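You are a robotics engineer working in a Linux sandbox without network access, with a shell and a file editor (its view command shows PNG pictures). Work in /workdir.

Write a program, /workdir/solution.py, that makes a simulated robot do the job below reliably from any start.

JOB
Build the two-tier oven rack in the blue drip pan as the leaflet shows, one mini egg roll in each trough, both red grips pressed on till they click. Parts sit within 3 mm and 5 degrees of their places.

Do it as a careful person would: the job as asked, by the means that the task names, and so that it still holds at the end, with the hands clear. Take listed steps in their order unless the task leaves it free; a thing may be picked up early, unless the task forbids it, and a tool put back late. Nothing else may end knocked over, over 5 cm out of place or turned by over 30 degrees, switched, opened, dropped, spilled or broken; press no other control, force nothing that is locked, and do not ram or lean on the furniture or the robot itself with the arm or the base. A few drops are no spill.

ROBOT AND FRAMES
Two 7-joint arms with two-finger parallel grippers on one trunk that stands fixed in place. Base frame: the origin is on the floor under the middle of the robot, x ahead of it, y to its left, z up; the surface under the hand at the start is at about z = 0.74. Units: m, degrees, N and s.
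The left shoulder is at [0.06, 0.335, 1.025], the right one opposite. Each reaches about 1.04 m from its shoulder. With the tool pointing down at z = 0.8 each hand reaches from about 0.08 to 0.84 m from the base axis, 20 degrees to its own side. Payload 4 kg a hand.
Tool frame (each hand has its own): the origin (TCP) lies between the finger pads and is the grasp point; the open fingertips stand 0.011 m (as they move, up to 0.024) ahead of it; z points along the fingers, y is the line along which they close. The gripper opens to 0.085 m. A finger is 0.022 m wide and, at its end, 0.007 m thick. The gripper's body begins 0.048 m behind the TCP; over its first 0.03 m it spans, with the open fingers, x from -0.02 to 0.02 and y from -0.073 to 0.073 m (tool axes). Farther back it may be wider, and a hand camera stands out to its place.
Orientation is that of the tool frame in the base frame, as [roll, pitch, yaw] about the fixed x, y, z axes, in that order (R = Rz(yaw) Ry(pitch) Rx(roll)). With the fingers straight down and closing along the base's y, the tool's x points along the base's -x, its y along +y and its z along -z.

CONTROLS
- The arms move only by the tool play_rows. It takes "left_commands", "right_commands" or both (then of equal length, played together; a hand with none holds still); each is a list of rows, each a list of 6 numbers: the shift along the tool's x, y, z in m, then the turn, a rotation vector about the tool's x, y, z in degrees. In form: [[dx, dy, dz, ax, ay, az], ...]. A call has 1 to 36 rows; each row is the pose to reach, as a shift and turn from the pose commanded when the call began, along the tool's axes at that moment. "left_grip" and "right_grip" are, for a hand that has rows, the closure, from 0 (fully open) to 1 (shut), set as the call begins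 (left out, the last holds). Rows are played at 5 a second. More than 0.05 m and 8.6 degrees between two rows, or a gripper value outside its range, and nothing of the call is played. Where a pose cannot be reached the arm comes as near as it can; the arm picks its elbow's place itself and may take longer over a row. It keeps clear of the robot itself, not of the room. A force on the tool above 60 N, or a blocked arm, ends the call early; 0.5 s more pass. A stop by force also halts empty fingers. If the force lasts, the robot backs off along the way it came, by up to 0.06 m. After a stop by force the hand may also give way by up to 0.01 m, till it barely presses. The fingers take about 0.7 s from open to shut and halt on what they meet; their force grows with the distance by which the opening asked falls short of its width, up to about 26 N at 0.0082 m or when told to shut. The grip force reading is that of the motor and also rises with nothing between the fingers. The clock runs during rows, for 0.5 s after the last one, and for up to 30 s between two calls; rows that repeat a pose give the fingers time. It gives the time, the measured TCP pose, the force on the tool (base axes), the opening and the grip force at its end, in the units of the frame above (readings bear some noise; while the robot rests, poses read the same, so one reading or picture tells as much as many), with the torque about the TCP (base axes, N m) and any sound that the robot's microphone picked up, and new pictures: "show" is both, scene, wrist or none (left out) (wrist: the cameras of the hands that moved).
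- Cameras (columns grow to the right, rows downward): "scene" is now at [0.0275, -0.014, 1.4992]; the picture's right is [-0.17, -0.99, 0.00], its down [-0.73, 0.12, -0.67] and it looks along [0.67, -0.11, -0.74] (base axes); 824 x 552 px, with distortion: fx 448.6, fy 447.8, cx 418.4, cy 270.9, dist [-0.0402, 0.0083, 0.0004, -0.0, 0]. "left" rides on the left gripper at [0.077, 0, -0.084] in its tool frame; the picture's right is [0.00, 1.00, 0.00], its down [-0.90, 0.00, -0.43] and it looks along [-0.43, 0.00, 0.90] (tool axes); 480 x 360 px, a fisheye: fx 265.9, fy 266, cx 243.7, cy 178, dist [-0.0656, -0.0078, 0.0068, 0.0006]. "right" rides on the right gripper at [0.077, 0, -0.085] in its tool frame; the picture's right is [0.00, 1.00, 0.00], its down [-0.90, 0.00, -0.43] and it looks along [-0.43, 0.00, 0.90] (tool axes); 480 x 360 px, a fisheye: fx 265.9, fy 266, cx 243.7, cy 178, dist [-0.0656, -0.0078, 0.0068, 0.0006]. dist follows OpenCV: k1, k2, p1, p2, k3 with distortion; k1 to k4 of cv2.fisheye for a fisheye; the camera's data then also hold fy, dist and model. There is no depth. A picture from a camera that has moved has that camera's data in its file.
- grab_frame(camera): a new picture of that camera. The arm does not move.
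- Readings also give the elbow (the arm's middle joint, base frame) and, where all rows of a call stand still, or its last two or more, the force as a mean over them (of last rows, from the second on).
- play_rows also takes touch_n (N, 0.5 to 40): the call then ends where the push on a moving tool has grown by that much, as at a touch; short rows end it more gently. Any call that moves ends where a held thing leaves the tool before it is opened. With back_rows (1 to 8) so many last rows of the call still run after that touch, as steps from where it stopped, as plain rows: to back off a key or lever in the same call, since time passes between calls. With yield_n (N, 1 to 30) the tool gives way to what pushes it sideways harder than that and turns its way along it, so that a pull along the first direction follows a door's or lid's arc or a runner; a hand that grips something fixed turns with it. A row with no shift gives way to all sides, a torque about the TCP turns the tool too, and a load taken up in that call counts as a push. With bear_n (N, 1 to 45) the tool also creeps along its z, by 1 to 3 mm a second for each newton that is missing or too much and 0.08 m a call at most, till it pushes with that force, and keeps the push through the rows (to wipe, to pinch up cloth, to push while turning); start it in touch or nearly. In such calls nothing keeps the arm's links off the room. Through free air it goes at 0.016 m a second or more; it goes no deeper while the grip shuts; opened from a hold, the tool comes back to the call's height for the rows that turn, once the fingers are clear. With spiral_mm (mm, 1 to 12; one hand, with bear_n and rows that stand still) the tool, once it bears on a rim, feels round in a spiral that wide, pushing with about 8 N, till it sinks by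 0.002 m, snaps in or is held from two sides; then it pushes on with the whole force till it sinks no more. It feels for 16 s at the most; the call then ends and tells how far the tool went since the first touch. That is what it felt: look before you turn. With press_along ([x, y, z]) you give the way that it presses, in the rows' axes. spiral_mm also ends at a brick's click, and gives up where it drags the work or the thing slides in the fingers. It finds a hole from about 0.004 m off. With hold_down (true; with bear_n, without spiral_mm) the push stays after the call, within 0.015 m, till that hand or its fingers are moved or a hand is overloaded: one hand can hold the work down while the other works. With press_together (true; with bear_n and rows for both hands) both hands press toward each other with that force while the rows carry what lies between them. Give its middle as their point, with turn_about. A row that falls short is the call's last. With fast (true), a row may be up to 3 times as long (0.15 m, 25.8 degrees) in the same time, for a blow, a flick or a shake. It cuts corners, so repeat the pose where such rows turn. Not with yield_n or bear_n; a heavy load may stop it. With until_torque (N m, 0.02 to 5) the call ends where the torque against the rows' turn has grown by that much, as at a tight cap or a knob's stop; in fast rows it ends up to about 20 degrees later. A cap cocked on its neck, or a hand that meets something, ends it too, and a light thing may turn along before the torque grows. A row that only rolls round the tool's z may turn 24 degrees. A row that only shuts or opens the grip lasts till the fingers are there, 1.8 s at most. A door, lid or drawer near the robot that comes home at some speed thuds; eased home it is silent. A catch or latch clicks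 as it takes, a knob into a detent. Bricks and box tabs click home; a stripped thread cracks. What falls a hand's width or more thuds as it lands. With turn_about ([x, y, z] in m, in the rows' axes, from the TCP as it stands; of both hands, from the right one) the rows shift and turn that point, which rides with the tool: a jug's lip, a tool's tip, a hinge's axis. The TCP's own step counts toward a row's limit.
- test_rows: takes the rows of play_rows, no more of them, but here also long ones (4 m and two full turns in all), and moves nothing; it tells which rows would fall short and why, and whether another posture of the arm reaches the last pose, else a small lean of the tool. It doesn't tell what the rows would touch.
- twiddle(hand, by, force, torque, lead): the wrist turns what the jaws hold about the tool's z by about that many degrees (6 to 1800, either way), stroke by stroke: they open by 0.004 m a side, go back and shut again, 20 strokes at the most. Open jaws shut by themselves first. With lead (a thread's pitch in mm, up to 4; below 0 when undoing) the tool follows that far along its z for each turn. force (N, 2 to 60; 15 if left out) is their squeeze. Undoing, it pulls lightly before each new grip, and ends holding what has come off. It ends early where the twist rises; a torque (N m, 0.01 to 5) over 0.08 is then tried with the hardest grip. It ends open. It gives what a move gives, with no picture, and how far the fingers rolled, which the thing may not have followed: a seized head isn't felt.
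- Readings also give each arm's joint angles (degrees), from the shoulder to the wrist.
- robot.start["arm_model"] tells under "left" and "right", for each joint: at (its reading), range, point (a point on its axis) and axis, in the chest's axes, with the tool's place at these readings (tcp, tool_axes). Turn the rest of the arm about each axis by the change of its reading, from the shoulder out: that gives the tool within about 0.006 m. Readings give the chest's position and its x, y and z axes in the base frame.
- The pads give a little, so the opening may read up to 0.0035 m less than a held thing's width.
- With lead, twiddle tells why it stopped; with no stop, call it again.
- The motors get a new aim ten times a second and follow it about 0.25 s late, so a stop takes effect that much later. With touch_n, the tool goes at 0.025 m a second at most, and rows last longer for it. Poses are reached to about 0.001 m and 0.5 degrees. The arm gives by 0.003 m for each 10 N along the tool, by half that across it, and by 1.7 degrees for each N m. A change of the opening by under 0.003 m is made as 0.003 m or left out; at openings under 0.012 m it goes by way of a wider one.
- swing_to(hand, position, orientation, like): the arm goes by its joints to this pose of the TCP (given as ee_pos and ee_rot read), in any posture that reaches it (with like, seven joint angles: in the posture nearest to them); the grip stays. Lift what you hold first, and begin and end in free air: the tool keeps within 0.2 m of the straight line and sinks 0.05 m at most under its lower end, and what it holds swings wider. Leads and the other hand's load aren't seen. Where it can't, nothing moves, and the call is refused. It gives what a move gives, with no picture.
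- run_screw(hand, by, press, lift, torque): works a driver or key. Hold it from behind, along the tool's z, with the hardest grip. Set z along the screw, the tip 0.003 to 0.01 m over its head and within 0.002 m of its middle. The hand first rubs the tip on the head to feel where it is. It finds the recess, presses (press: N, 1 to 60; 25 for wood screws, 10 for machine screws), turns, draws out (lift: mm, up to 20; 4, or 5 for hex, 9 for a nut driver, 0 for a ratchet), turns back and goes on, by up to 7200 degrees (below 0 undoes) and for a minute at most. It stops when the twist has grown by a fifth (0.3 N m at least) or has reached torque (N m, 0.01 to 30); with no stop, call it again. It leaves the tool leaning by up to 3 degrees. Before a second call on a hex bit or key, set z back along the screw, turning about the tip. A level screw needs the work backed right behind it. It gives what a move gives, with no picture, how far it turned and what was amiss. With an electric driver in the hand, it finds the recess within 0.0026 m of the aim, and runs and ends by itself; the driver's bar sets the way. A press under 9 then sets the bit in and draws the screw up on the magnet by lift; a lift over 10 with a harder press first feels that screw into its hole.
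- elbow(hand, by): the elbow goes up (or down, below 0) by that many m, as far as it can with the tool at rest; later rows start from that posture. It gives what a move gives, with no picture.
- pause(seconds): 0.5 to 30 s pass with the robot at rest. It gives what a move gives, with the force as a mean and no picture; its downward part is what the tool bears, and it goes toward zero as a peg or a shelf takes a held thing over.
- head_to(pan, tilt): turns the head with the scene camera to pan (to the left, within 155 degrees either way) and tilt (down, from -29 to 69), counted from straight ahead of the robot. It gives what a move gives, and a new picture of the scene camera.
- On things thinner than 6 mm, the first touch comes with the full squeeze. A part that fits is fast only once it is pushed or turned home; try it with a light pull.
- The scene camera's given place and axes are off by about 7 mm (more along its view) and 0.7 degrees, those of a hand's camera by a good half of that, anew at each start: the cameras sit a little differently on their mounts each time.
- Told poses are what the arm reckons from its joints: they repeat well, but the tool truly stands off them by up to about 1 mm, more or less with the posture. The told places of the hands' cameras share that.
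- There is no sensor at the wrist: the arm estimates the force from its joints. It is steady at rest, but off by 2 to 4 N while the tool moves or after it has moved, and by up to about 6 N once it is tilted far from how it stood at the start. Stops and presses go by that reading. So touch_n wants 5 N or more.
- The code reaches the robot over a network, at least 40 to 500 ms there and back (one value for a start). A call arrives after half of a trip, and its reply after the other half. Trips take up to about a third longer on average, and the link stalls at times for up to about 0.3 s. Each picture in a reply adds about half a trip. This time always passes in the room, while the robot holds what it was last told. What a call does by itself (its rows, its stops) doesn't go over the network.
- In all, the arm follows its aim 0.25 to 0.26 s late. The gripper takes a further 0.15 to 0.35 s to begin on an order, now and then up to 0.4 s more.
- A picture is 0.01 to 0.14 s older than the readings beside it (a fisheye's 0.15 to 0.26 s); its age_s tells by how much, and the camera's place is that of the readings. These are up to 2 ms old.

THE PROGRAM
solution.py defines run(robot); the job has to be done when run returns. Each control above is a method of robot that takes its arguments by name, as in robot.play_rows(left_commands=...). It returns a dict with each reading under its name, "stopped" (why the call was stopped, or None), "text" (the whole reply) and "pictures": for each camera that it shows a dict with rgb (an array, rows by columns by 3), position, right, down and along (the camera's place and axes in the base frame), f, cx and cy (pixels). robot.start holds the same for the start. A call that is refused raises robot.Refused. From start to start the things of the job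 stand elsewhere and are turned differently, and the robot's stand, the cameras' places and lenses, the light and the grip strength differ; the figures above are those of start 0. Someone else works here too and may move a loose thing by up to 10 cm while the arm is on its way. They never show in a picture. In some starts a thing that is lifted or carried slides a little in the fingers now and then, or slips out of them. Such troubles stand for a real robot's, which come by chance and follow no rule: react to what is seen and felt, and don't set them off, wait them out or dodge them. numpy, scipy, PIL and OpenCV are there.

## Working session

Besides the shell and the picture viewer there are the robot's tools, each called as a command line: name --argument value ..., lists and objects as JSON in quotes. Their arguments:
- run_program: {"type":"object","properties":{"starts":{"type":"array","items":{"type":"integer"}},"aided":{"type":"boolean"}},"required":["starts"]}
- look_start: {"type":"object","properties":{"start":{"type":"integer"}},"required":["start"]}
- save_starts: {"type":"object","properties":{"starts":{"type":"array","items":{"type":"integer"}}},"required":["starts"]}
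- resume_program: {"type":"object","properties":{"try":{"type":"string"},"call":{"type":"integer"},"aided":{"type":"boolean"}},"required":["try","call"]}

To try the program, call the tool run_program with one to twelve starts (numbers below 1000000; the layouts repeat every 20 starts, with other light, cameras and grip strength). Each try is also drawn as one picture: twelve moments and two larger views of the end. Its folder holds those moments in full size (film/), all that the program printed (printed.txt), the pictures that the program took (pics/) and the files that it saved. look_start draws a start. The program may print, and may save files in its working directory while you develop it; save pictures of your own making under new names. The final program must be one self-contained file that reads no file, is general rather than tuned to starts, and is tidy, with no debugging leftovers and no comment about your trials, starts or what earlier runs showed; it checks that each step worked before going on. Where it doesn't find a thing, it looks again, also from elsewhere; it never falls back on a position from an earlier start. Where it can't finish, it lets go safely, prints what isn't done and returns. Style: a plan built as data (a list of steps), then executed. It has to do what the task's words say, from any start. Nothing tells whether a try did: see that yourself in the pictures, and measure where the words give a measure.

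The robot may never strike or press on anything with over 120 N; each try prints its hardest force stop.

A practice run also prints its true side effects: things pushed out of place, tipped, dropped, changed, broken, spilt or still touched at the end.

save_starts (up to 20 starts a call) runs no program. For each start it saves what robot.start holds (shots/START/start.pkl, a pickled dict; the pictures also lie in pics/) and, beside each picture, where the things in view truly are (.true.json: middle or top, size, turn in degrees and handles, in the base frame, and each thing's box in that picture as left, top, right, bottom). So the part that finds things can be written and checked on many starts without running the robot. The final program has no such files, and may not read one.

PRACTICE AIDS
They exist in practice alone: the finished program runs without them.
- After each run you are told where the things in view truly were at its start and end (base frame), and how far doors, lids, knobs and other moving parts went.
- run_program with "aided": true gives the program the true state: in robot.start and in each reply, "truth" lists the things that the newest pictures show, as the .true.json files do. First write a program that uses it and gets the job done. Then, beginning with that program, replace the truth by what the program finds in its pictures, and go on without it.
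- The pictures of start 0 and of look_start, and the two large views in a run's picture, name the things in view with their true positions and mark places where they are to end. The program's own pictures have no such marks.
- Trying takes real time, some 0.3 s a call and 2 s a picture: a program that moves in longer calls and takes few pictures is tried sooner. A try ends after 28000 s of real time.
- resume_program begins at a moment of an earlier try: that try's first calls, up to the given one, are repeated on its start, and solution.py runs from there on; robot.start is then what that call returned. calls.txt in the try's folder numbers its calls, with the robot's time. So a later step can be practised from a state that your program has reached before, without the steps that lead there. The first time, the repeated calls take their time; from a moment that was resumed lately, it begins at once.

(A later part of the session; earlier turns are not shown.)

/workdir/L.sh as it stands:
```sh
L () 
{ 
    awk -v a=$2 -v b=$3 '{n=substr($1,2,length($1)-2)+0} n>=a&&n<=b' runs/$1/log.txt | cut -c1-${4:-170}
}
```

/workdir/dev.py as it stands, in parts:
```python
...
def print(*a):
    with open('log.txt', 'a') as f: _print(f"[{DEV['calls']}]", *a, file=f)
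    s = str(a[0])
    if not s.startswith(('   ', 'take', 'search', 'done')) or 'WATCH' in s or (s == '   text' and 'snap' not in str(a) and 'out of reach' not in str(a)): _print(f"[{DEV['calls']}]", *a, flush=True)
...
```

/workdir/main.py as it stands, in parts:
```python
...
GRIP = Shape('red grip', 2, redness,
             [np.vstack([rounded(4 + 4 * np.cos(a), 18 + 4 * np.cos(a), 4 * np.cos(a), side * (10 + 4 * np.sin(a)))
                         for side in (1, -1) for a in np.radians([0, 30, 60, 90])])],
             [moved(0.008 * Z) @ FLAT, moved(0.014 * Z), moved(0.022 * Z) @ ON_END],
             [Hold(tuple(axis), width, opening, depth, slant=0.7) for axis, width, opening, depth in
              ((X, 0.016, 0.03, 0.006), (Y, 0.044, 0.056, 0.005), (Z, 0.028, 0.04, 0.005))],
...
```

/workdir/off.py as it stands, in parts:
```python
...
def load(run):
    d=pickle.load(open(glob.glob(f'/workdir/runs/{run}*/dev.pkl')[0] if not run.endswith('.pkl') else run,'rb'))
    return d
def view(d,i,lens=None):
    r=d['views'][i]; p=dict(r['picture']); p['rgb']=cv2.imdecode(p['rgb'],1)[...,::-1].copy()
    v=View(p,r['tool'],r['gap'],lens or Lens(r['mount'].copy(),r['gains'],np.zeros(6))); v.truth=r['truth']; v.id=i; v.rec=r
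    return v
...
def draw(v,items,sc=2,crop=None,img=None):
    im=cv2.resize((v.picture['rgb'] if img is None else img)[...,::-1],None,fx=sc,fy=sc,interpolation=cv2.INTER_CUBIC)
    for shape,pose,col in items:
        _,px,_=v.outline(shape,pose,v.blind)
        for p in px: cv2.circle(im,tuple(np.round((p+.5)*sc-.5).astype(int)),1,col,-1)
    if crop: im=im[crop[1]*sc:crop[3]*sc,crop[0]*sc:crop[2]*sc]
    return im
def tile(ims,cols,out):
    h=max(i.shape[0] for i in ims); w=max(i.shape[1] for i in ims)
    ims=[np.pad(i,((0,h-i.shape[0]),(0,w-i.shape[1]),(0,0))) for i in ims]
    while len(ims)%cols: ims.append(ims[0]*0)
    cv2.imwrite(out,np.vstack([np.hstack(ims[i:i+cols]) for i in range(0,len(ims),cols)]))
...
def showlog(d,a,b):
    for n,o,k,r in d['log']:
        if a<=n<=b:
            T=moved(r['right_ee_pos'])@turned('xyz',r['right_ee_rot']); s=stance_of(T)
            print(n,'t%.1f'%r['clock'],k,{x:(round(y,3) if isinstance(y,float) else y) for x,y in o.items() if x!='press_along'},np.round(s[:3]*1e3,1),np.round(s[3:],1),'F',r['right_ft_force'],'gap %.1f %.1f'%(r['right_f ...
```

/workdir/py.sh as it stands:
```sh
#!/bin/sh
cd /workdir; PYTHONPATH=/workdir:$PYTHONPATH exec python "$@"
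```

```bash
cd /workdir; source L.sh; L 050_start50 285 365 150 | grep -v "unmoved"; ./py.sh - <<'E'
from off import *
d=load('050_start50'); showlog(d,290,295); showlog(d,318,322)
ims=[]
for i in [i for i in d['views'] if i>283][:3]+[i for i in d['views'] if 314<i<330][:3]:
    v=view(d,i); P=v.rec['parts']; pan=[q for q in P if q[0]=='drip pan'][0][1]
    G=[q[1] for q in P if q[0]=='red grip' and not q[2] and norm(q[1][:2,3]-pan[:2,3])<.15]
    ims.append(draw(v,[(GRIP,p,(0,255,0)) for p in G],1))
    for p in G: q=inv(pan)@p; print(i,q[:3,3]*1e3,'axes z-comp',q[2,:3],'x',q[:3,0])
tile(ims,3,'tmp/v.png')
E
L 050_start48 441 474 150
```

```text
[287] take red grip cost 7.4 [   0.56   -0.2     0.85  -25.93  -16.64 -109.7 ] -> [   0.46   -0.55    0.77   10.96   -6.33 -120.  ]
[289]    fit red grip  0.97/1 moved 0.8 0.9 (0.8 -0.5 -0.5|14.5 t141)
[291]    fit red grip  0.99/1 moved 0.3 0.2 (0.6 -0.3 -0.5|14.8 t141)
[295] red grip on to the tab at -100 mm: the fingers did not close on the red grip
[295] take red grip cost 7.4 [  0.57  -0.2    0.85 -32.83   0.31 -25.07] -> [  0.46  -0.55   0.77   6.4   11.08 -30.  ]
[297]    fit red grip  0.37/1 moved 2.7 1.8 (0.4 -4.3 1.5|22.4 t120)
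[299]    fit red grip  0.60/1 moved 5.5 0.2 (-1.1 -1.1 1.5|20.3 t120)
[299] red grip on to the tab at -100 mm: the red grip is not where it was
[307] search red grip 2 missing 0 [ 430.45 -147.23  748.  ] cpu 55
[316] take red grip cost 6.0 [   0.57   -0.21    0.86   28.19   -2.91 -176.57] -> [   0.46   -0.54    0.77    0.     18.62 -180.  ]
[318]    fit red grip  0.97/1 moved 0.7 0.8 (-0.7 0.6 -1.2|27.3 t120)
[320]    fit red grip  0.94/1 moved 0.3 0.3 (-0.9 0.4 -1.2|27.5 t120)
[323] red grip on to the tab at -100 mm: the fingers did not close on the red grip
[323] take red grip cost 9.5 [   0.57   -0.21    0.86   28.15   -3.32 -177.4 ] -> [   0.46   -0.54    0.77    0.     18.62 -180.  ]
[325]    fit red grip  0.95/1 moved 0.2 0.6 (0.1 0.5 -1.2|28.7 t121)
[327]    fit red grip  0.93/1 moved 0.4 0.3 (-0.0 0.2 -1.2|28.4 t121)
[330] red grip on to the tab at -100 mm: the fingers did not close on the red grip
[339] search red grip 2 missing 0 [ 430.41 -146.94  748.  ] cpu 67
[348] take red grip cost 10.3 [   0.56   -0.2     0.86   -3.13  -21.55 -278.26] -> [   0.52   -0.54    0.77  -30.62   -0.   -270.  ]
[350]    fit red grip  1.00/1 moved 0.5 0.4 (0.9 -0.1 -0.9|28.3 t121)
[352]    fit red grip  0.99/1 moved 0.1 0.1 (0.8 -0.1 -0.9|28.4 t121)
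[356] red grip on to the tab at -100 mm: the fingers did not close on the red grip
[356] take red grip cost 12.3 [   0.57   -0.22    0.86   28.43   -3.37 -177.54] -> [   0.46   -0.54    0.77    0.     19.9  -180.  ]
[358]    fit red grip  0.93/1 moved 0.3 1.7 (-0.3 0.1 -0.9|26.7 t121)
[360]    fit red grip  0.91/1 moved 0.2 0.1 (-0.1 -0.0 -0.9|26.8 t121)
[363] red grip on to the tab at -100 mm: the fingers did not close on the red grip
[364] not done: red grip on to the tab at -100 mm; red grip on to the tab at 100 mm; egg roll into the upper trough at -66 mm; egg roll into the upper
[364] VERDICT CHECK lower rack 1.0/1.0/0 egg roll 72.0/72.0/0 leg 1.5/1.7/0 upper rack 1.0/1.4/0
[364] cpu 69 views 122
290 t663.5 6 {'touch_n': 14} [ 550.4 -190.   883.5] [ -25.8  -17.  -108.7] F [-2.9, -0.8, 0.1] gap 56.4 0.0 
291 t664.3 1 {'show': 'wrist'} [ 550.6 -189.8  883.8] [ -25.8  -17.1 -108.7] F [-2.9, -0.8, 0.1] gap 56.4 0.0 
292 t666.7 8 {'touch_n': 8} [ 560.4 -204.9  854.2] [ -25.8  -17.  -108.7] F [-2.7, -0.7, 0.8] gap 56.4 0.1 
293 t672.3 1 {'right_grip': 1.0} [ 560.5 -204.1  854.2] [ -26.1  -16.7 -108.5] F [-1.9, 0.3, -0.7] gap 51.6 23.9 
294 t673.6 1 {'right_grip': 0.343} [ 560.4 -204.4  854.2] [ -25.7  -16.9 -108.6] F [-2.2, -0.2, -1.0] gap 56.0 0.3 
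295 t674.8 3 {} [ 544.7 -181.7  901.2] [ -25.7  -16.9 -108.6] F [-1.0, -0.9, -1.3] gap 55.6 0.1 
318 t744.6 1 {'show': 'wrist'} [ 563.  -240.9  903.2] [  28.    -3.  -176.7] F [-1.4, -1.0, 1.8] gap 39.6 0.1 
319 t746.6 6 {'touch_n': 14} [ 562.8 -230.9  885.5] [  27.9   -3.2 -177.2] F [-1.6, -1.0, 0.6] gap 39.6 0.1 
320 t747.5 1 {'show': 'wrist'} [ 562.8 -231.   885.8] [  27.9   -3.2 -177.2] F [-1.6, -0.8, 0.6] gap 39.6 0.1 
321 t749.5 8 {'touch_n': 8} [ 564.2 -221.4  869. ] [  27.9   -3.3 -177.5] F [-1.0, -0.4, 0.9] gap 39.6 0.0 stopped in row 6 (right hand): the force
322 t750.4 1 {'right_grip': 0.531} [ 564.1 -222.5  868.8] [  27.9   -3.4 -177.6] F [-0.6, -0.6, 1.5] gap 40.0 0.1 
285 [-67.21 -32.68  99.42] axes z-comp [-0.49 -0.39  0.78] x [-0.81  0.32 -0.49]
287 [-67.21 -32.68  99.42] axes z-comp [-0.49 -0.39  0.78] x [-0.81  0.32 -0.49]
289 [-67.22 -32.66  99.46] axes z-comp [-0.49 -0.41  0.77] x [-0.8   0.33 -0.49]
316 [-72.82 -31.99  97.89] axes z-comp [-0.81 -0.35  0.46] x [-0.5   0.3  -0.81]
318 [-73.07 -32.19  96.77] axes z-comp [-0.81 -0.35  0.47] x [-0.5   0.3  -0.81]
320 [-73.6  -32.68  96.77] axes z-comp [-0.81 -0.35  0.47] x [-0.5   0.31 -0.81]
[441]    WATCH mini egg roll [0.609, 0.136, 0.758] 110.0 43
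[441]    fit egg roll  0.11/1 moved 3.8 1.5 (11.8 -46.9 -0.0|2.0 t0)
[441]    fit egg roll  0.07/0 moved 3.1 1.3 (-10.5 -53.7 -0.0|1.8 t0)
[441]    fit egg roll  0.16/1 moved 3.0 1.8 (-2.6 -51.6 -0.0|2.3 t0)
[441]    fit egg roll  0.09/1 moved 3.2 2.0 (4.1 -49.8 -0.0|2.5 t0)
[441]    fit egg roll  0.10/1 moved 4.0 0.9 (18.9 -45.0 -0.0|1.4 t0)
[441]    fit egg roll  0.09/1 moved 2.6 1.7 (28.3 -43.5 -0.0|-1.2 t0)
[441]    fit egg roll  0.17/1 moved 2.7 3.3 (38.6 -41.7 -0.0|-2.8 t0)
[441]    unmoved False
[441] egg roll into the upper trough at -22 mm: the egg roll has moved
[449] search egg roll 2 missing 0 cpu 73
[457] take egg roll cost 3.6 [   0.61    0.13    0.78    7.35   -5.13 -248.58] -> [   0.65   -0.11    0.86   19.08    9.42 -173.29]
[460]    fit egg roll  0.94/1 moved 0.4 0.1 (0.6 0.4 -0.6|0.7 t43)
[460]    fit egg roll  0.57/1 moved 9.3 0.3 (5.7 -12.9 0.4|0.5 t43)
[460]    fit egg roll  0.70/1 moved 7.0 0.1 (3.7 -7.5 0.0|0.7 t43)
[460]    fit egg roll  0.78/1 moved 2.3 0.2 (2.5 -4.5 -0.3|1.0 t43)
[460]    fit egg roll  0.84/1 moved 6.1 0.2 (-0.1 2.6 -1.0|1.0 t43)
[460]    fit egg roll  0.70/1 moved 9.3 0.2 (-1.7 7.1 -1.3|1.0 t43)
[460]    fit egg roll  0.59/1 moved 9.6 0.2 (-4.5 14.3 -1.7|1.0 t43)
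[462]    fit egg roll  0.94/1 moved 0.2 0.0 (0.4 0.6 -0.6|0.7 t43)
[462]    fit egg roll  0.47/1 moved 0.9 0.8 (8.9 -21.2 0.4|-0.1 t43)
[462]    fit egg roll  0.67/1 moved 6.6 0.5 (4.1 -8.3 0.0|0.2 t43)
[462]    fit egg roll  0.73/1 moved 2.7 0.0 (2.5 -4.5 -0.3|0.7 t43)
[462]    fit egg roll  0.67/1 moved 3.7 0.1 (-0.8 4.4 -1.0|0.9 t43)
[462]    fit egg roll  0.43/1 moved 0.5 0.3 (-4.8 14.9 -1.3|1.0 t43)
[462]    fit egg roll  0.38/1 moved 0.5 1.1 (-7.4 22.7 -1.7|1.8 t43)
[462]    unmoved True
[465]    took gap 25.7 F 0.3 [49.4, 64.2, 30.7, 47.1, -32.8, 66.4, -93.9]
[467]    load egg roll (-0.0 -0.2 0.5|-2.5 t32) gap 25.7 F 1.0
[467]    fit drip pan  1.00/1 moved 1.0 0.4 (0.3 -0.1 0.0|0.6 t0)
[467]    fit upper rack  0.86/1 moved 0.2 0.4 (-0.3 -0.5 0.0|0.4 t0)
[473]    fit drip pan  1.00/1 moved 0.3 0.0 (0.4 0.1 0.0|0.6 t0)
[473]    fit upper rack  0.85/1 moved 0.1 0.1 (-0.1 -0.3 0.0|0.5 t0)
[473]    fit egg roll  0.74/1 moved 1.0 1.0 (-0.2 0.9 0.0|1.4 t34)
[473]    fit egg roll  0.59/1 moved 1.0 0.5 (24.6 3.7 0.0|-0.1 t34)
[473]    fit egg roll  0.63/1 moved 2.4 1.1 (14.2 2.6 0.0|1.5 t34)
[473]    fit egg roll  0.66/1 moved 3.4 1.2 (5.3 1.6 0.0|1.6 t34)
[473]    fit egg roll  0.82/1 moved 2.4 1.1 (-5.1 0.5 0.0|1.5 t34)
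[473]    fit egg roll  0.66/1 moved 4.3 1.3 (-11.1 -0.2 0.0|1.7 t34)
[473]    fit egg roll  0.56/1 moved 4.8 1.4 (-18.5 -1.0 0.0|1.8 t34)
[473] egg roll into the upper trough at -22 mm: the egg roll sits 5.8 mm off its place, or askew
[473] take egg roll cost 2.6 [   0.64   -0.11    0.86    7.51   -4.18 -173.77] -> [   0.64   -0.11    0.86    7.43   -4.32 -174.8 ]
```

View /workdir/tmp/v.png

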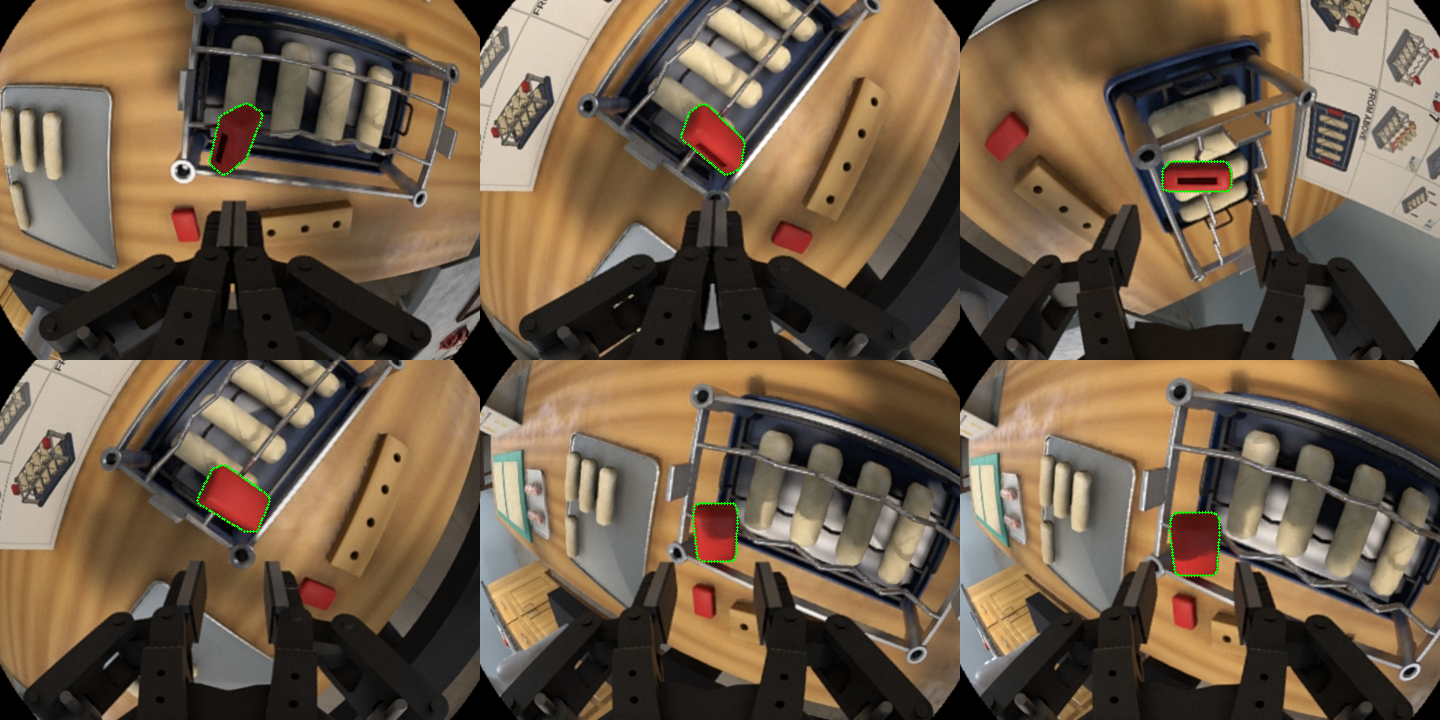

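```bash
cd /workdir && ls && wc -l src/*.py && cat mk.sh && cat src/f_job.py
```

```text
L.sh
__pycache__
dev.py
ed.py
exp_drop.py
exp_gap.py
exp_roll.py
exp_w2.py
exp_wedge.py
inj.py
main.py
mk.sh
mki.sh
off.py
pics
py.sh
runs
shots
solution.py
src
src_c4
src_c5
src_c6
src_c7
src_c8
start0
tmp
xlib.py
xvis.py
   83 src/a_geometry.py
  224 src/b_shapes.py
  253 src/c_vision.py
  206 src/d_arm.py
  279 src/e_bench.py
  496 src/f_job.py
 1541 total
#!/bin/sh
# mk.sh dev|final
cd /workdir; cat src/a_*.py src/b_*.py src/c_*.py src/d_*.py src/e_*.py src/f_*.py > main.py
if [ "$1" = final ]; then cp main.py solution.py; else cat main.py dev.py > solution.py; fi
python -c "import solution"
# ---------------------------------------------------------------- choosing a grasp

STEEPEST = -0.49             # the tool's z points down by at least this much


@dataclass
class Move:
    """A grasp (the tool in the part's frame) and where it takes the part."""
    cost: float
    hold: Hold
    grasp: np.ndarray
    goal: np.ndarray


def grasps(pose, holds):
    """Every way to come at a part lying so from above: its hold and the tool's pose in the part's frame."""
    for hold, sign in product(holds, (1, -1)):
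        y = sign * pose[:3, :3] @ hold.axis
        if abs(y[2]) < hold.slant:
            z = (y[2] * y - Z) / np.sqrt(1 - y[2] ** 2)
            frame = moved(hold.point)
            frame[:3, :3] = pose[:3, :3].T @ np.c_[np.cross(y, z), y, z]
            for lean in range(-50, 61, 5):
                yield hold, backed(frame @ turned('y', lean), fingertip(hold.width) - hold.depth)


def awkwardness(tool, shape, hold, others):
    """What it costs to have the hand at this pose, and just short of it."""
    if tool[2, 2] > STEEPEST:
        return np.inf
    cost = (np.degrees(np.arccos(-tool[2, 2].clip(-1, 1))) / 35) ** 2 + (tool[2, 1] / 0.25) ** 2
    cost += max(strain(tool), strain(backed(tool, shape.standoff)), strain(raised(tool, 0.09)))
    if cost < 100:
        cost += crowding(carried(tool, finger_points(hold.opening)), others, 0.01)
        cost += crowding(carried(tool, BODY), [*others, TABLE_TOP], 0.025)
    return cost


def above_floor(grasp, hold, shape, pose):
    """The grasp, drawn back till the fingertips clear what the part stands on at this pose."""
    reach = hold.width / 2 + 0.007
    tips = np.array(list(product((-0.011, 0.011), (-reach, reach), (fingertip(hold.width),))))
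    tool = pose @ grasp
    short = Part(shape, pose).bottom + 0.002 - carried(tool, tips)[:, 2].min()
    return backed(grasp, max(0, short) / max(-tool[2, 2], 0.5))


# ---------------------------------------------------------------- handling

@dataclass(frozen=True)
class Step:
    words: str
    action: str
    shape: Shape = None
    base: Shape = None
    offset: tuple = None     # where the part belongs in the base's frame, in mm

    @property
    def local(self):
        return moved(np.array(self.offset) * MM)


@dataclass
class Fit:
    """How a shape goes home."""
    action: str
    yaws: tuple              # the turns on its base that are all right
    entry: float             # how far above its place it first meets the base
    hover: float             # how far above its place it waits for a last look
    within: tuple            # how near its place it has to be seen afterward, in m and degrees


FITS = {LOWER: Fit('rest', (0, 180), 0.015, 0.11, (0.005, 3)),
        ROLL: Fit('lay', (90, 270), 0.012, 0.06, (0.0019, 3.5)),
        LEG: Fit('plug', tuple(range(0, 360, 10)), 0.014, 0.045, (0.005, 5)),
        UPPER: Fit('rest', (0, 180), 0.014, 0.04, (0.004, 2)),
        GRIP: Fit('click', (0, 180), 0.016, 0.04, (0.003, 5))}
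DITHER = [(0, 0), (0, 0), (1.5, 0), (-1.5, 0), (0, 1.5), (0, -1.5), (2, 2), (-2, -2), (2, -2), (-2, 2)]
INSPECTION = [(-90, 0.2), (-170, 0.2), (-250, 0.2), (-130, 0.17), (-210, 0.17)]      # heading and distance
IN_HAND_SLACK = np.array([0.003, 0.0003, 0.003, 0.3, 4, 0.3])
WEDGE_GAP = 0.0254           # asked for from shut, it leaves the jaws a millimetre narrower than a roll


def in_place(part, goal, failures):
    """Whether the part sits at its goal, either way round; a step that has failed before is judged less strictly."""
    distance, angle = np.multiply(FITS[part.shape].within, 1 + 0.1 * min(failures, 4))
    axis = 2 if part.shape is LEG else 0
    return (norm(part.place - goal[:3, 3]) < distance
            and abs(part.pose[:3, axis] @ goal[:3, axis]) > np.cos(np.radians(angle)))


class Builder(Bench):
    def __init__(self, robot):
        super().__init__(robot)
        self.done = {}           # each finished step and its part
        self.failures = Counter()
        self.vacated = None      # where the racks lay
        self.move = None         # how the part in the hand was taken
        self.local = None        # where it is to go on its base
        self.refuge = None       # where it may be set down instead
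        self.misses = Counter()  # the holds that have failed since the last good one

    def best_move(self, part, pose, goals, holds):
        """The least awkward grasp that takes the part from pose to one of the goals."""
        shape, others = part.shape, self.others(part)
        beside = [other for other in others if other.shape is not SUPPORTS.get(shape, shape in FRAMES and LEAFLET)]
        starts = []
        for hold, grasp in grasps(pose, holds):
            if min((goal @ grasp)[2, 2] for goal in (goals[0], goals[-1])) < STEEPEST:
                grasp = above_floor(grasp, hold, shape, pose)
                starts.append((awkwardness(pose @ grasp, shape, hold, beside) + 3 * self.misses[hold], hold, grasp))
        best = Move(np.inf, None, None, None)
        for cost, hold, grasp in sorted(starts, key=itemgetter(0)):
            if cost >= min(best.cost, 100):
                break
            for goal in goals:
                total = cost + awkwardness(goal @ grasp, shape, hold, others) + apart(pose, goal)[1] / 400
                if total < best.cost:
                    best = Move(total, hold, above_floor(grasp, hold, shape, goal), goal)
        return best

    def take(self, part, move, base=None):
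        """Has a last look at the part, grasps it and lifts it clear; base is what it is to be built on."""
        shape, hold = part.shape, move.hold
        if move.cost > 40:
            raise Trouble(f'the {shape.name} cannot be reached')
        self.misses[hold] += 1
        if shape is ROLL:
            self.arm.open_to(0)
        self.travel(backed(part.pose @ move.grasp, shape.standoff), WEDGE_GAP if shape is ROLL else hold.opening)
        self.relocate(part, self.look(), lying(0.006, 5))
        tool = part.pose @ move.grasp
        self.arm.feel_to(raised(tool, 0.024) if shape is ROLL else backed(tool, 0.035))
        empty = self.arm.gap
        if not self.unmoved(part):
            self.lose(part)
            raise Trouble(f'the {shape.name} has moved')
        if not (self.wedge(tool) if shape is ROLL else self.pinch(tool)) or not self.gripping(hold):
            self.let_go(hold.opening, shape.standoff)
            raise Trouble(f'the fingers did not close on the {shape.name}')
        self.misses.clear()
        self.held, self.move = part, move
        self.local, self.refuge = (inv(base.pose) @ move.goal, part.pose) if base else (None, move.goal)
        self.in_hand = moved((inv(self.arm.tool) @ tool)[:3, 3] * (1, 0, 1)) @ inv(move.grasp)
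        self.arm.glide(raised(self.arm.aim, 0.035), stride=0.007)
        if shape is ROLL and self.arm.gap < empty + 0.00015:
            self.slipped()

    def unmoved(self, part):
        found = self.sight(part, [self.look()], lying(0.002, 2))
        return convincing(found, 0.4) and close(found.pose, part.pose, 0.003, 4)

    def come_in(self, tool, force, stride):
        """Tells whether the fingers get to their place without meeting something."""
        self.arm.touch(tool, force=force, stride=stride)
        return apart(self.arm.tool, tool)[0] < 0.003

    def wedge(self, tool):
        """Slides the set jaws down over a roll, which holds it without a dent."""
        there = self.come_in(tool, 14, 0.002)
        short = (self.arm.tool - tool)[2, 3]
        if there and short > 0.0008:
            self.arm.touch(raised(self.arm.aim, -short), force=8)
        return there

    def pinch(self, tool):
        there = self.come_in(tool, 8, 0.005)
        if there:
            self.arm.open_to(0)
        return there

    def gripping(self, hold):
        return abs(self.arm.gap - hold.width + 0.001) < 0.004

    def let_go(self, gap, distance):
        if self.held:
            self.held.pose = self.arm.tool @ self.in_hand
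        self.held = None
        self.arm.open_to(gap)
        self.arm.settle(backed(self.arm.tool, distance))

    def slipped(self):
        part, self.held = self.held, None
        part.pose = self.arm.tool @ self.in_hand
        self.lose(part)
        raise Trouble(f'the {part.shape.name} has slipped out of the hand')

    def check_hold(self, view):
        """Makes sure that the part is still in the hand, and corrects its pose there."""
        part, hold = self.held, self.move.hold
        view = View(view.picture, view.tool, view.gap, view.lens)
        if not self.gripping(hold) or part.shape is ROLL and not stands_out([view], part):
            self.slipped()
        if part.shape not in (ROLL, LEG):
            found = best_match([view], part.looks, part.pose, (-0.005 * Z, -0.01 * Z), slack=IN_HAND_SLACK,
                               pivot=view.tool @ moved((fingertip(hold.width) - 0.008) * Z))
            if convincing(found):
                part.pose, self.in_hand = found.pose, inv(view.tool) @ found.pose

    def tool_for(self, goal):
        return goal @ inv(self.in_hand)

    def short_of(self, goal):
        return (self.arm.tool @ self.in_hand)[2, 3] - goal[2, 3]

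    def lower(self, goal, entry, force):
        """Lowers the part on to its place till it touches; tells how far above the place it stopped."""
        tool = self.tool_for(goal)
        self.arm.settle(raised(tool, entry + 0.015))
        for _ in range(2):
            self.arm.touch(raised(tool, -0.003), force=force)
            if self.short_of(goal) < 0.003:
                break
        return self.short_of(goal)

    def lay(self, goal, entry):
        tool = self.tool_for(goal)
        self.arm.settle(raised(tool, entry + 0.015), stride=0.015)
        self.arm.touch(raised(tool, 0.002), force=6, stride=0.004)
        self.arm.trim(tool)
        return self.short_of(goal) < 0.006

    def rest(self, goal, entry):
        return self.lower(goal, entry, 7) < 0.003

    def plug(self, goal, entry):
        if self.lower(goal, entry, 8) > 0.004:
            self.gauge(goal, entry)
            if self.lower(goal, entry, 8) > 0.007:
                self.arm.bear(8, 3, spiral_mm=6)
        return -0.002 < self.short_of(goal) < 0.007

    def gauge(self, goal, entry):
        """Feels on the rim of the socket how far the leg has slid down in the fingers."""
        self.arm.glide(raised(self.arm.aim, entry + 0.004), stride=0.01)
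        inward = (self.one(LOWER).place - goal[:3, 3]) * (1, 1, 0)
        rim = moved(0.007 * inward / norm(inward) + entry * Z) @ goal
        slide = np.clip(self.lower(rim, 0, 8), 0, 0.02)
        self.in_hand = moved(-slide * self.arm.tool[2, :3]) @ self.in_hand
        self.arm.glide(raised(self.arm.aim, 0.005), stride=0.01)

    def click(self, goal, entry):
        self.arm.heard = ''
        if self.lower(goal, entry, 7) > 0.007:
            return False
        for force in (17, 23, 30):
            self.arm.bear(force, 10)
            if 'snap' in self.arm.heard or 'click' in self.arm.heard:
                return True
        return False

    def seat(self, base, local):
        """Brings the held part to its place on the base, aiming anew after each miss."""
        shape = self.held.shape
        fit = FITS[shape]
        self.travel(raised(self.tool_for(base.pose @ local), fit.hover))
        for aside in DITHER:
            view = self.look()
            self.check_hold(view)
            self.relocate(self.one(PAN) if shape in FRAMES else base, view, lying(0.002, 1))
            goal = base.pose @ moved(np.r_[aside, 0] * MM) @ local
            if getattr(self, fit.action)(goal, fit.entry):
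                return
            self.arm.glide(raised(self.arm.tool, fit.hover - self.short_of(goal)), stride=0.01)
        self.set_down()
        raise Trouble(f'the {shape.name} does not go into its place')

    def set_down(self):
        part, goal = self.held, self.refuge
        self.travel(raised(self.tool_for(goal), 0.03))
        (self.lay if part.shape is ROLL else self.rest)(goal, 0.005)
        self.let_go(self.move.hold.opening, part.shape.standoff)
        part.pose = goal

    def stage_poses(self, rest):
        """Poses on the stretch of table that the two racks have left free."""
        spots = np.linspace(*self.vacated, 9)[1::2, :2, 3]
        return [moved([*spot, TABLE]) @ turned('z', yaw) @ rest for spot, yaw in product(spots, range(0, 360, 30))]

    def lay_out(self, part):
        """Puts a rack or grip that lies on other things back on the table."""
        spots = self.vacated if part.shape is UPPER else self.vacated[:1]
        goals = [spot @ turned('z', yaw) for spot, yaw in product(spots, (0, 180))]
        if part.shape is GRIP:
            goals = self.stage_poses(part.rest)
        self.take(part, self.best_move(part, part.pose, goals, part.shape.holds))
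        self.check_hold(self.look())
        self.set_down()

    def find_slot(self, grip):
        """Looks at one of the two faces where the grip's slot may be, and turns its pose to suit."""
        def wish(heading, lean, sight):
            return beyond(abs(sight @ grip.pose[:3, 2]), 0.62, 1, 0.05) + ((heading - self.arm.stance[5]) / 200) ** 2

        view = self.look_as(wish, grip.place, 0.17)
        self.relocate(grip, view, lying(0.006, 5))
        if (view.camera[:3, 3] - grip.place) @ grip.pose[:3, 2] > 0:
            grip.pose = grip.pose @ turned('y', 180)
        face = box(range(-2, 3), (-16, -15, 15, 16, *range(-9, 10, 3)), (-14,)).reshape(5, -1, 3)
        red = sample(view.picture['rgb'][..., 0].astype(np.float32),
                     view.pixels(carried(inv(view.camera) @ grip.pose, face)))
        if (red[:, 4:].mean(axis=1) / red[:, :4].min(axis=1)).min() > 0.8:
            grip.pose = grip.pose @ turned('y', 180)

    def stand_up(self, grip):
        """Turns the grip over, a quarter turn at a time, till it stands on its slot."""
        for _ in range(6):
            self.find_slot(grip)
            if grip.pose[2, 2] > 0.9:
                return
            flat = abs(grip.pose[2, 0]) > 0.7
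            rests = [GRIP.rests[1]] if flat else [GRIP.rests[0], GRIP.rests[0] @ turned('z', 180)]
            goals = [pose for rest in rests for pose in self.stage_poses(rest)]
            move = self.best_move(grip, grip.pose, goals, GRIP.holds[1:] if flat else GRIP.holds)
            if move.cost > 5.5 and flat:
                ready = min(self.stage_poses(grip.rest), key=lambda pose: self.best_move(
                    grip, pose, [move.goal] if move.hold else goals, GRIP.holds[1:]).cost)
                if not close(ready, grip.pose, 0.02, 20):
                    move = self.best_move(grip, grip.pose, [ready], GRIP.holds)
            self.take(grip, move)
            self.set_down()
        raise Trouble('the red grip does not come to stand on its slot')

    def choose(self, shape):
        """The part of this shape to take next: one that lies in the pan, or else the least tried and nearest."""
        for part in self.loose(shape):
            if part.snags > 1:
                self.lose(part)
        if self.missing(shape):
            self.find(shape)
        part = min(self.loose(shape), key=lambda part: (not self.in_pan(part), part.snags, norm(part.place - SHOULDER)))
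        part.snags += 1
        return part

    def take_back(self, upper):
        """Goes back in the plan to before the upper rack was put on."""
        self.done = {step: part for step, part in self.done.items() if step.base is not LOWER or step.shape in (ROLL, LEG)}
        upper.base, upper.local = None, upper.pose

    def fetch(self, step):
        """Takes up a part for this step in the grasp that suits its place."""
        shape, base = step.shape, self.one(step.base)
        part = self.choose(shape)
        if shape is GRIP and self.in_pan(part) and part.place[2] < base.place[2]:
            self.take_back(base)
            raise Trouble('the red grip has fallen between the tiers')
        if shape in (*FRAMES, GRIP) and part.perched:
            self.lay_out(part)
        if shape is GRIP:
            self.stand_up(part)
        yaws = (0,) if any(other.base is part for other in self.parts) else FITS[shape].yaws
        goals = [base.pose @ step.local @ turned('z', yaw) for yaw in yaws]
        poses = [part.pose, part.pose @ turned('x', 180)] if part.looks is LEG_LYING else [part.pose]
        holds = shape.holds if shape in (ROLL, LEG) else shape.holds[:1]
        moves = [self.best_move(part, pose, goals, holds) for pose in poses]
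        part.pose, move = min(zip(poses, moves), key=lambda option: option[1].cost)
        self.take(part, move, base)

    def prepare(self, _):
        """Finds the parts and learns the camera."""
        self.arm.park_left(np.array([0.35, 0.5]))
        self.arm.go_home()
        self.parts, self.fixtures = [], [TRUNK]
        self.survey([PAN, LOWER])
        pan = self.one(PAN)
        self.middle = pan.place.copy()
        self.fixtures.append(Part(LEAFLET, moved(self.middle + 0.11 * X) @ turned('y', 25)))
        self.calibrate()
        self.relocate(pan, self.look_at(pan.place, 0.24, -90), lying(0.01, 5))
        self.survey([UPPER, ROLL, GRIP, LEG])
        self.fixtures += [Part(SUPPORTS[part.shape], part.pose) for part in self.parts if part.shape in SUPPORTS]
        self.vacated = [self.one(rack).pose for rack in (LOWER, UPPER)]
        self.as_laid_out = False

    def build(self, step):
        """Takes one part to its place and makes sure that it sits there."""
        shape, base = step.shape, self.one(step.base)
        if self.held:
            self.check_hold(self.look())
            if self.local is None:
                self.set_down()
        if not self.held:
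            self.fetch(step)
        part = self.held
        self.seat(base, self.local)
        self.let_go(self.move.hold.width + 0.007, shape.standoff)
        part.pose = base.pose @ self.local
        if shape is not GRIP:    # a grip has told by its click
            self.check(part, base, self.failures[step])
        pose = facing(part.pose, base.pose[:3, 0]) if shape in FRAMES else part.pose
        part.base, part.pose, part.snags = base, pose, 0
        return part

    def check(self, part, base, failures):
        view = self.look()
        self.relocate(self.one(PAN) if part.shape in FRAMES else base, view, lying(0.002, 1))
        self.relocate(part, view, lying(0.003, 3))
        goal = base.pose @ self.local
        if not in_place(part, goal, failures):
            off = norm(part.place - goal[:3, 3])
            raise Trouble(f'the {part.shape.name} sits {off / MM:.1f} mm off its place, or askew')

    def centre(self, _):
        """Measures how the lower rack sits in the pan, and draws it to the middle by a handle."""
        pan, rack = self.one(PAN), self.one(LOWER)
        sockets = np.c_[SOCKETS, np.zeros(4)] * MM
        for allowed in (0.001, 0.0013, 0.002, 0.003):
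            views = self.look_round(pan.place, 0.24)
            for frame in (pan, rack):
                if not self.seen(frame, views, lying(0.003, 2)):
                    self.relocate(frame, views[-1], lying(0.003, 2))
            middle = raised(facing(np.eye(4), rack.local[:3, 0]), rack.local[2, 3])
            if norm(carried(rack.local, sockets) - carried(middle, sockets), axis=1).max() < allowed:
                return
            move = self.best_move(rack, rack.pose, [pan.pose @ middle], HANDLE_HOLDS)
            if move.cost > 40:
                break
            self.travel(backed(rack.pose @ move.grasp, 0.06), move.hold.opening)
            self.relocate(pan, self.look(), lying(0.002, 1))
            if self.pinch(rack.pose @ move.grasp):
                rack.local = middle
                self.arm.glide(rack.pose @ move.grasp)
                self.arm.trim(rack.pose @ move.grasp)
            self.let_go(move.hold.opening, 0.06)
        raise Trouble('the lower rack does not come to the middle of the pan')

    def uncover(self):
        """Makes sure that neither the upper rack nor a grip lies on the lower tier."""
        if self.held:
            self.check_hold(self.look())
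            self.set_down()
        if (self.missing(UPPER) or self.one(UPPER).perched) and (upper := self.choose(UPPER)).perched:
            self.lay_out(upper)
        if (self.missing(GRIP) or any(map(self.in_pan, self.loose(GRIP)))) and self.in_pan(grip := self.choose(GRIP)):
            self.lay_out(grip)

    def inspect(self, step):
        """Looks a tier over; a roll or leg that no view shows in its place has its step done again."""
        base = self.one(step.base)
        if step.base is LOWER:
            self.uncover()
        doubts = {done: part for done, part in self.done.items()
                  if done.base is step.base and done.shape in (ROLL, LEG)}
        for heading, distance in INSPECTION:
            view = self.look_at(np.mean([part.place for part in doubts.values()], axis=0), distance, heading, 5)
            self.relocate(base, view, lying(0.002, 1))
            for done, part in list(doubts.items()):
                part.pose = goal = base.pose @ done.local @ turned('z', FITS[part.shape].yaws[0])
                if self.seen(part, [view], lying(0.003, 3)) and in_place(part, goal, self.failures[step]):
                    del doubts[done]
            if not doubts:
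                return
        for done, part in doubts.items():
            del self.done[done]
            self.lose(part)
        raise Trouble('out of place: ' + '; '.join(done.words for done in doubts))


# ---------------------------------------------------------------- the job

PLAN = [
    Step('find the parts', 'prepare'),
    Step('lower rack into the pan', 'build', LOWER, PAN, (0, 0, 4)),
    Step('centre the lower rack', 'centre', base=PAN),
    *[Step(f'egg roll into the lower trough at {x} mm', 'build', ROLL, LOWER, (x, 0, 25)) for x in (-66, -22, 22, 66)],
    *[Step(f'leg into the socket at {x}, {y} mm', 'build', LEG, LOWER, (x, y, 49)) for x, y in SOCKETS],
    Step('check the lower tier', 'inspect', base=LOWER),
    Step('centre the lower tier', 'centre', base=LOWER),
    Step('upper rack on to the legs', 'build', UPPER, LOWER, (0, 0, 72)),
    *[Step(f'red grip on to the tab at {x} mm', 'build', GRIP, UPPER, (x, 0, 42)) for x in (-100, 100)],
    *[Step(f'egg roll into the upper trough at {x} mm', 'build', ROLL, UPPER, (x, 0, 25)) for x in (-66, 66, -22, 22)],
    Step('check the upper tier', 'inspect', base=UPPER),
]
TRIES = 8


def run(robot):
    builder = Builder(robot)
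    while (pending := [step for step in PLAN if step not in builder.done]) and builder.failures[pending[0]] < TRIES:
        step = pending[0]
        try:
            builder.done[step] = getattr(builder, step.action)(step)
            print('done:', step.words)
        except Trouble as trouble:
            builder.failures[step] += 1
            print(f'{step.words}: {trouble}')
            for check in PLAN:
                if check.action in ('inspect', 'centre') and check.base is step.base:
                    builder.done.pop(check, None)
    with suppress(Trouble):
        if builder.held:
            builder.set_down()
    with suppress(Trouble):
        builder.travel(tool_at((0.42, -0.4, 1.0, 0, 0, -150)))
    if pending:
        print('not done:', '; '.join(step.words for step in pending))
```

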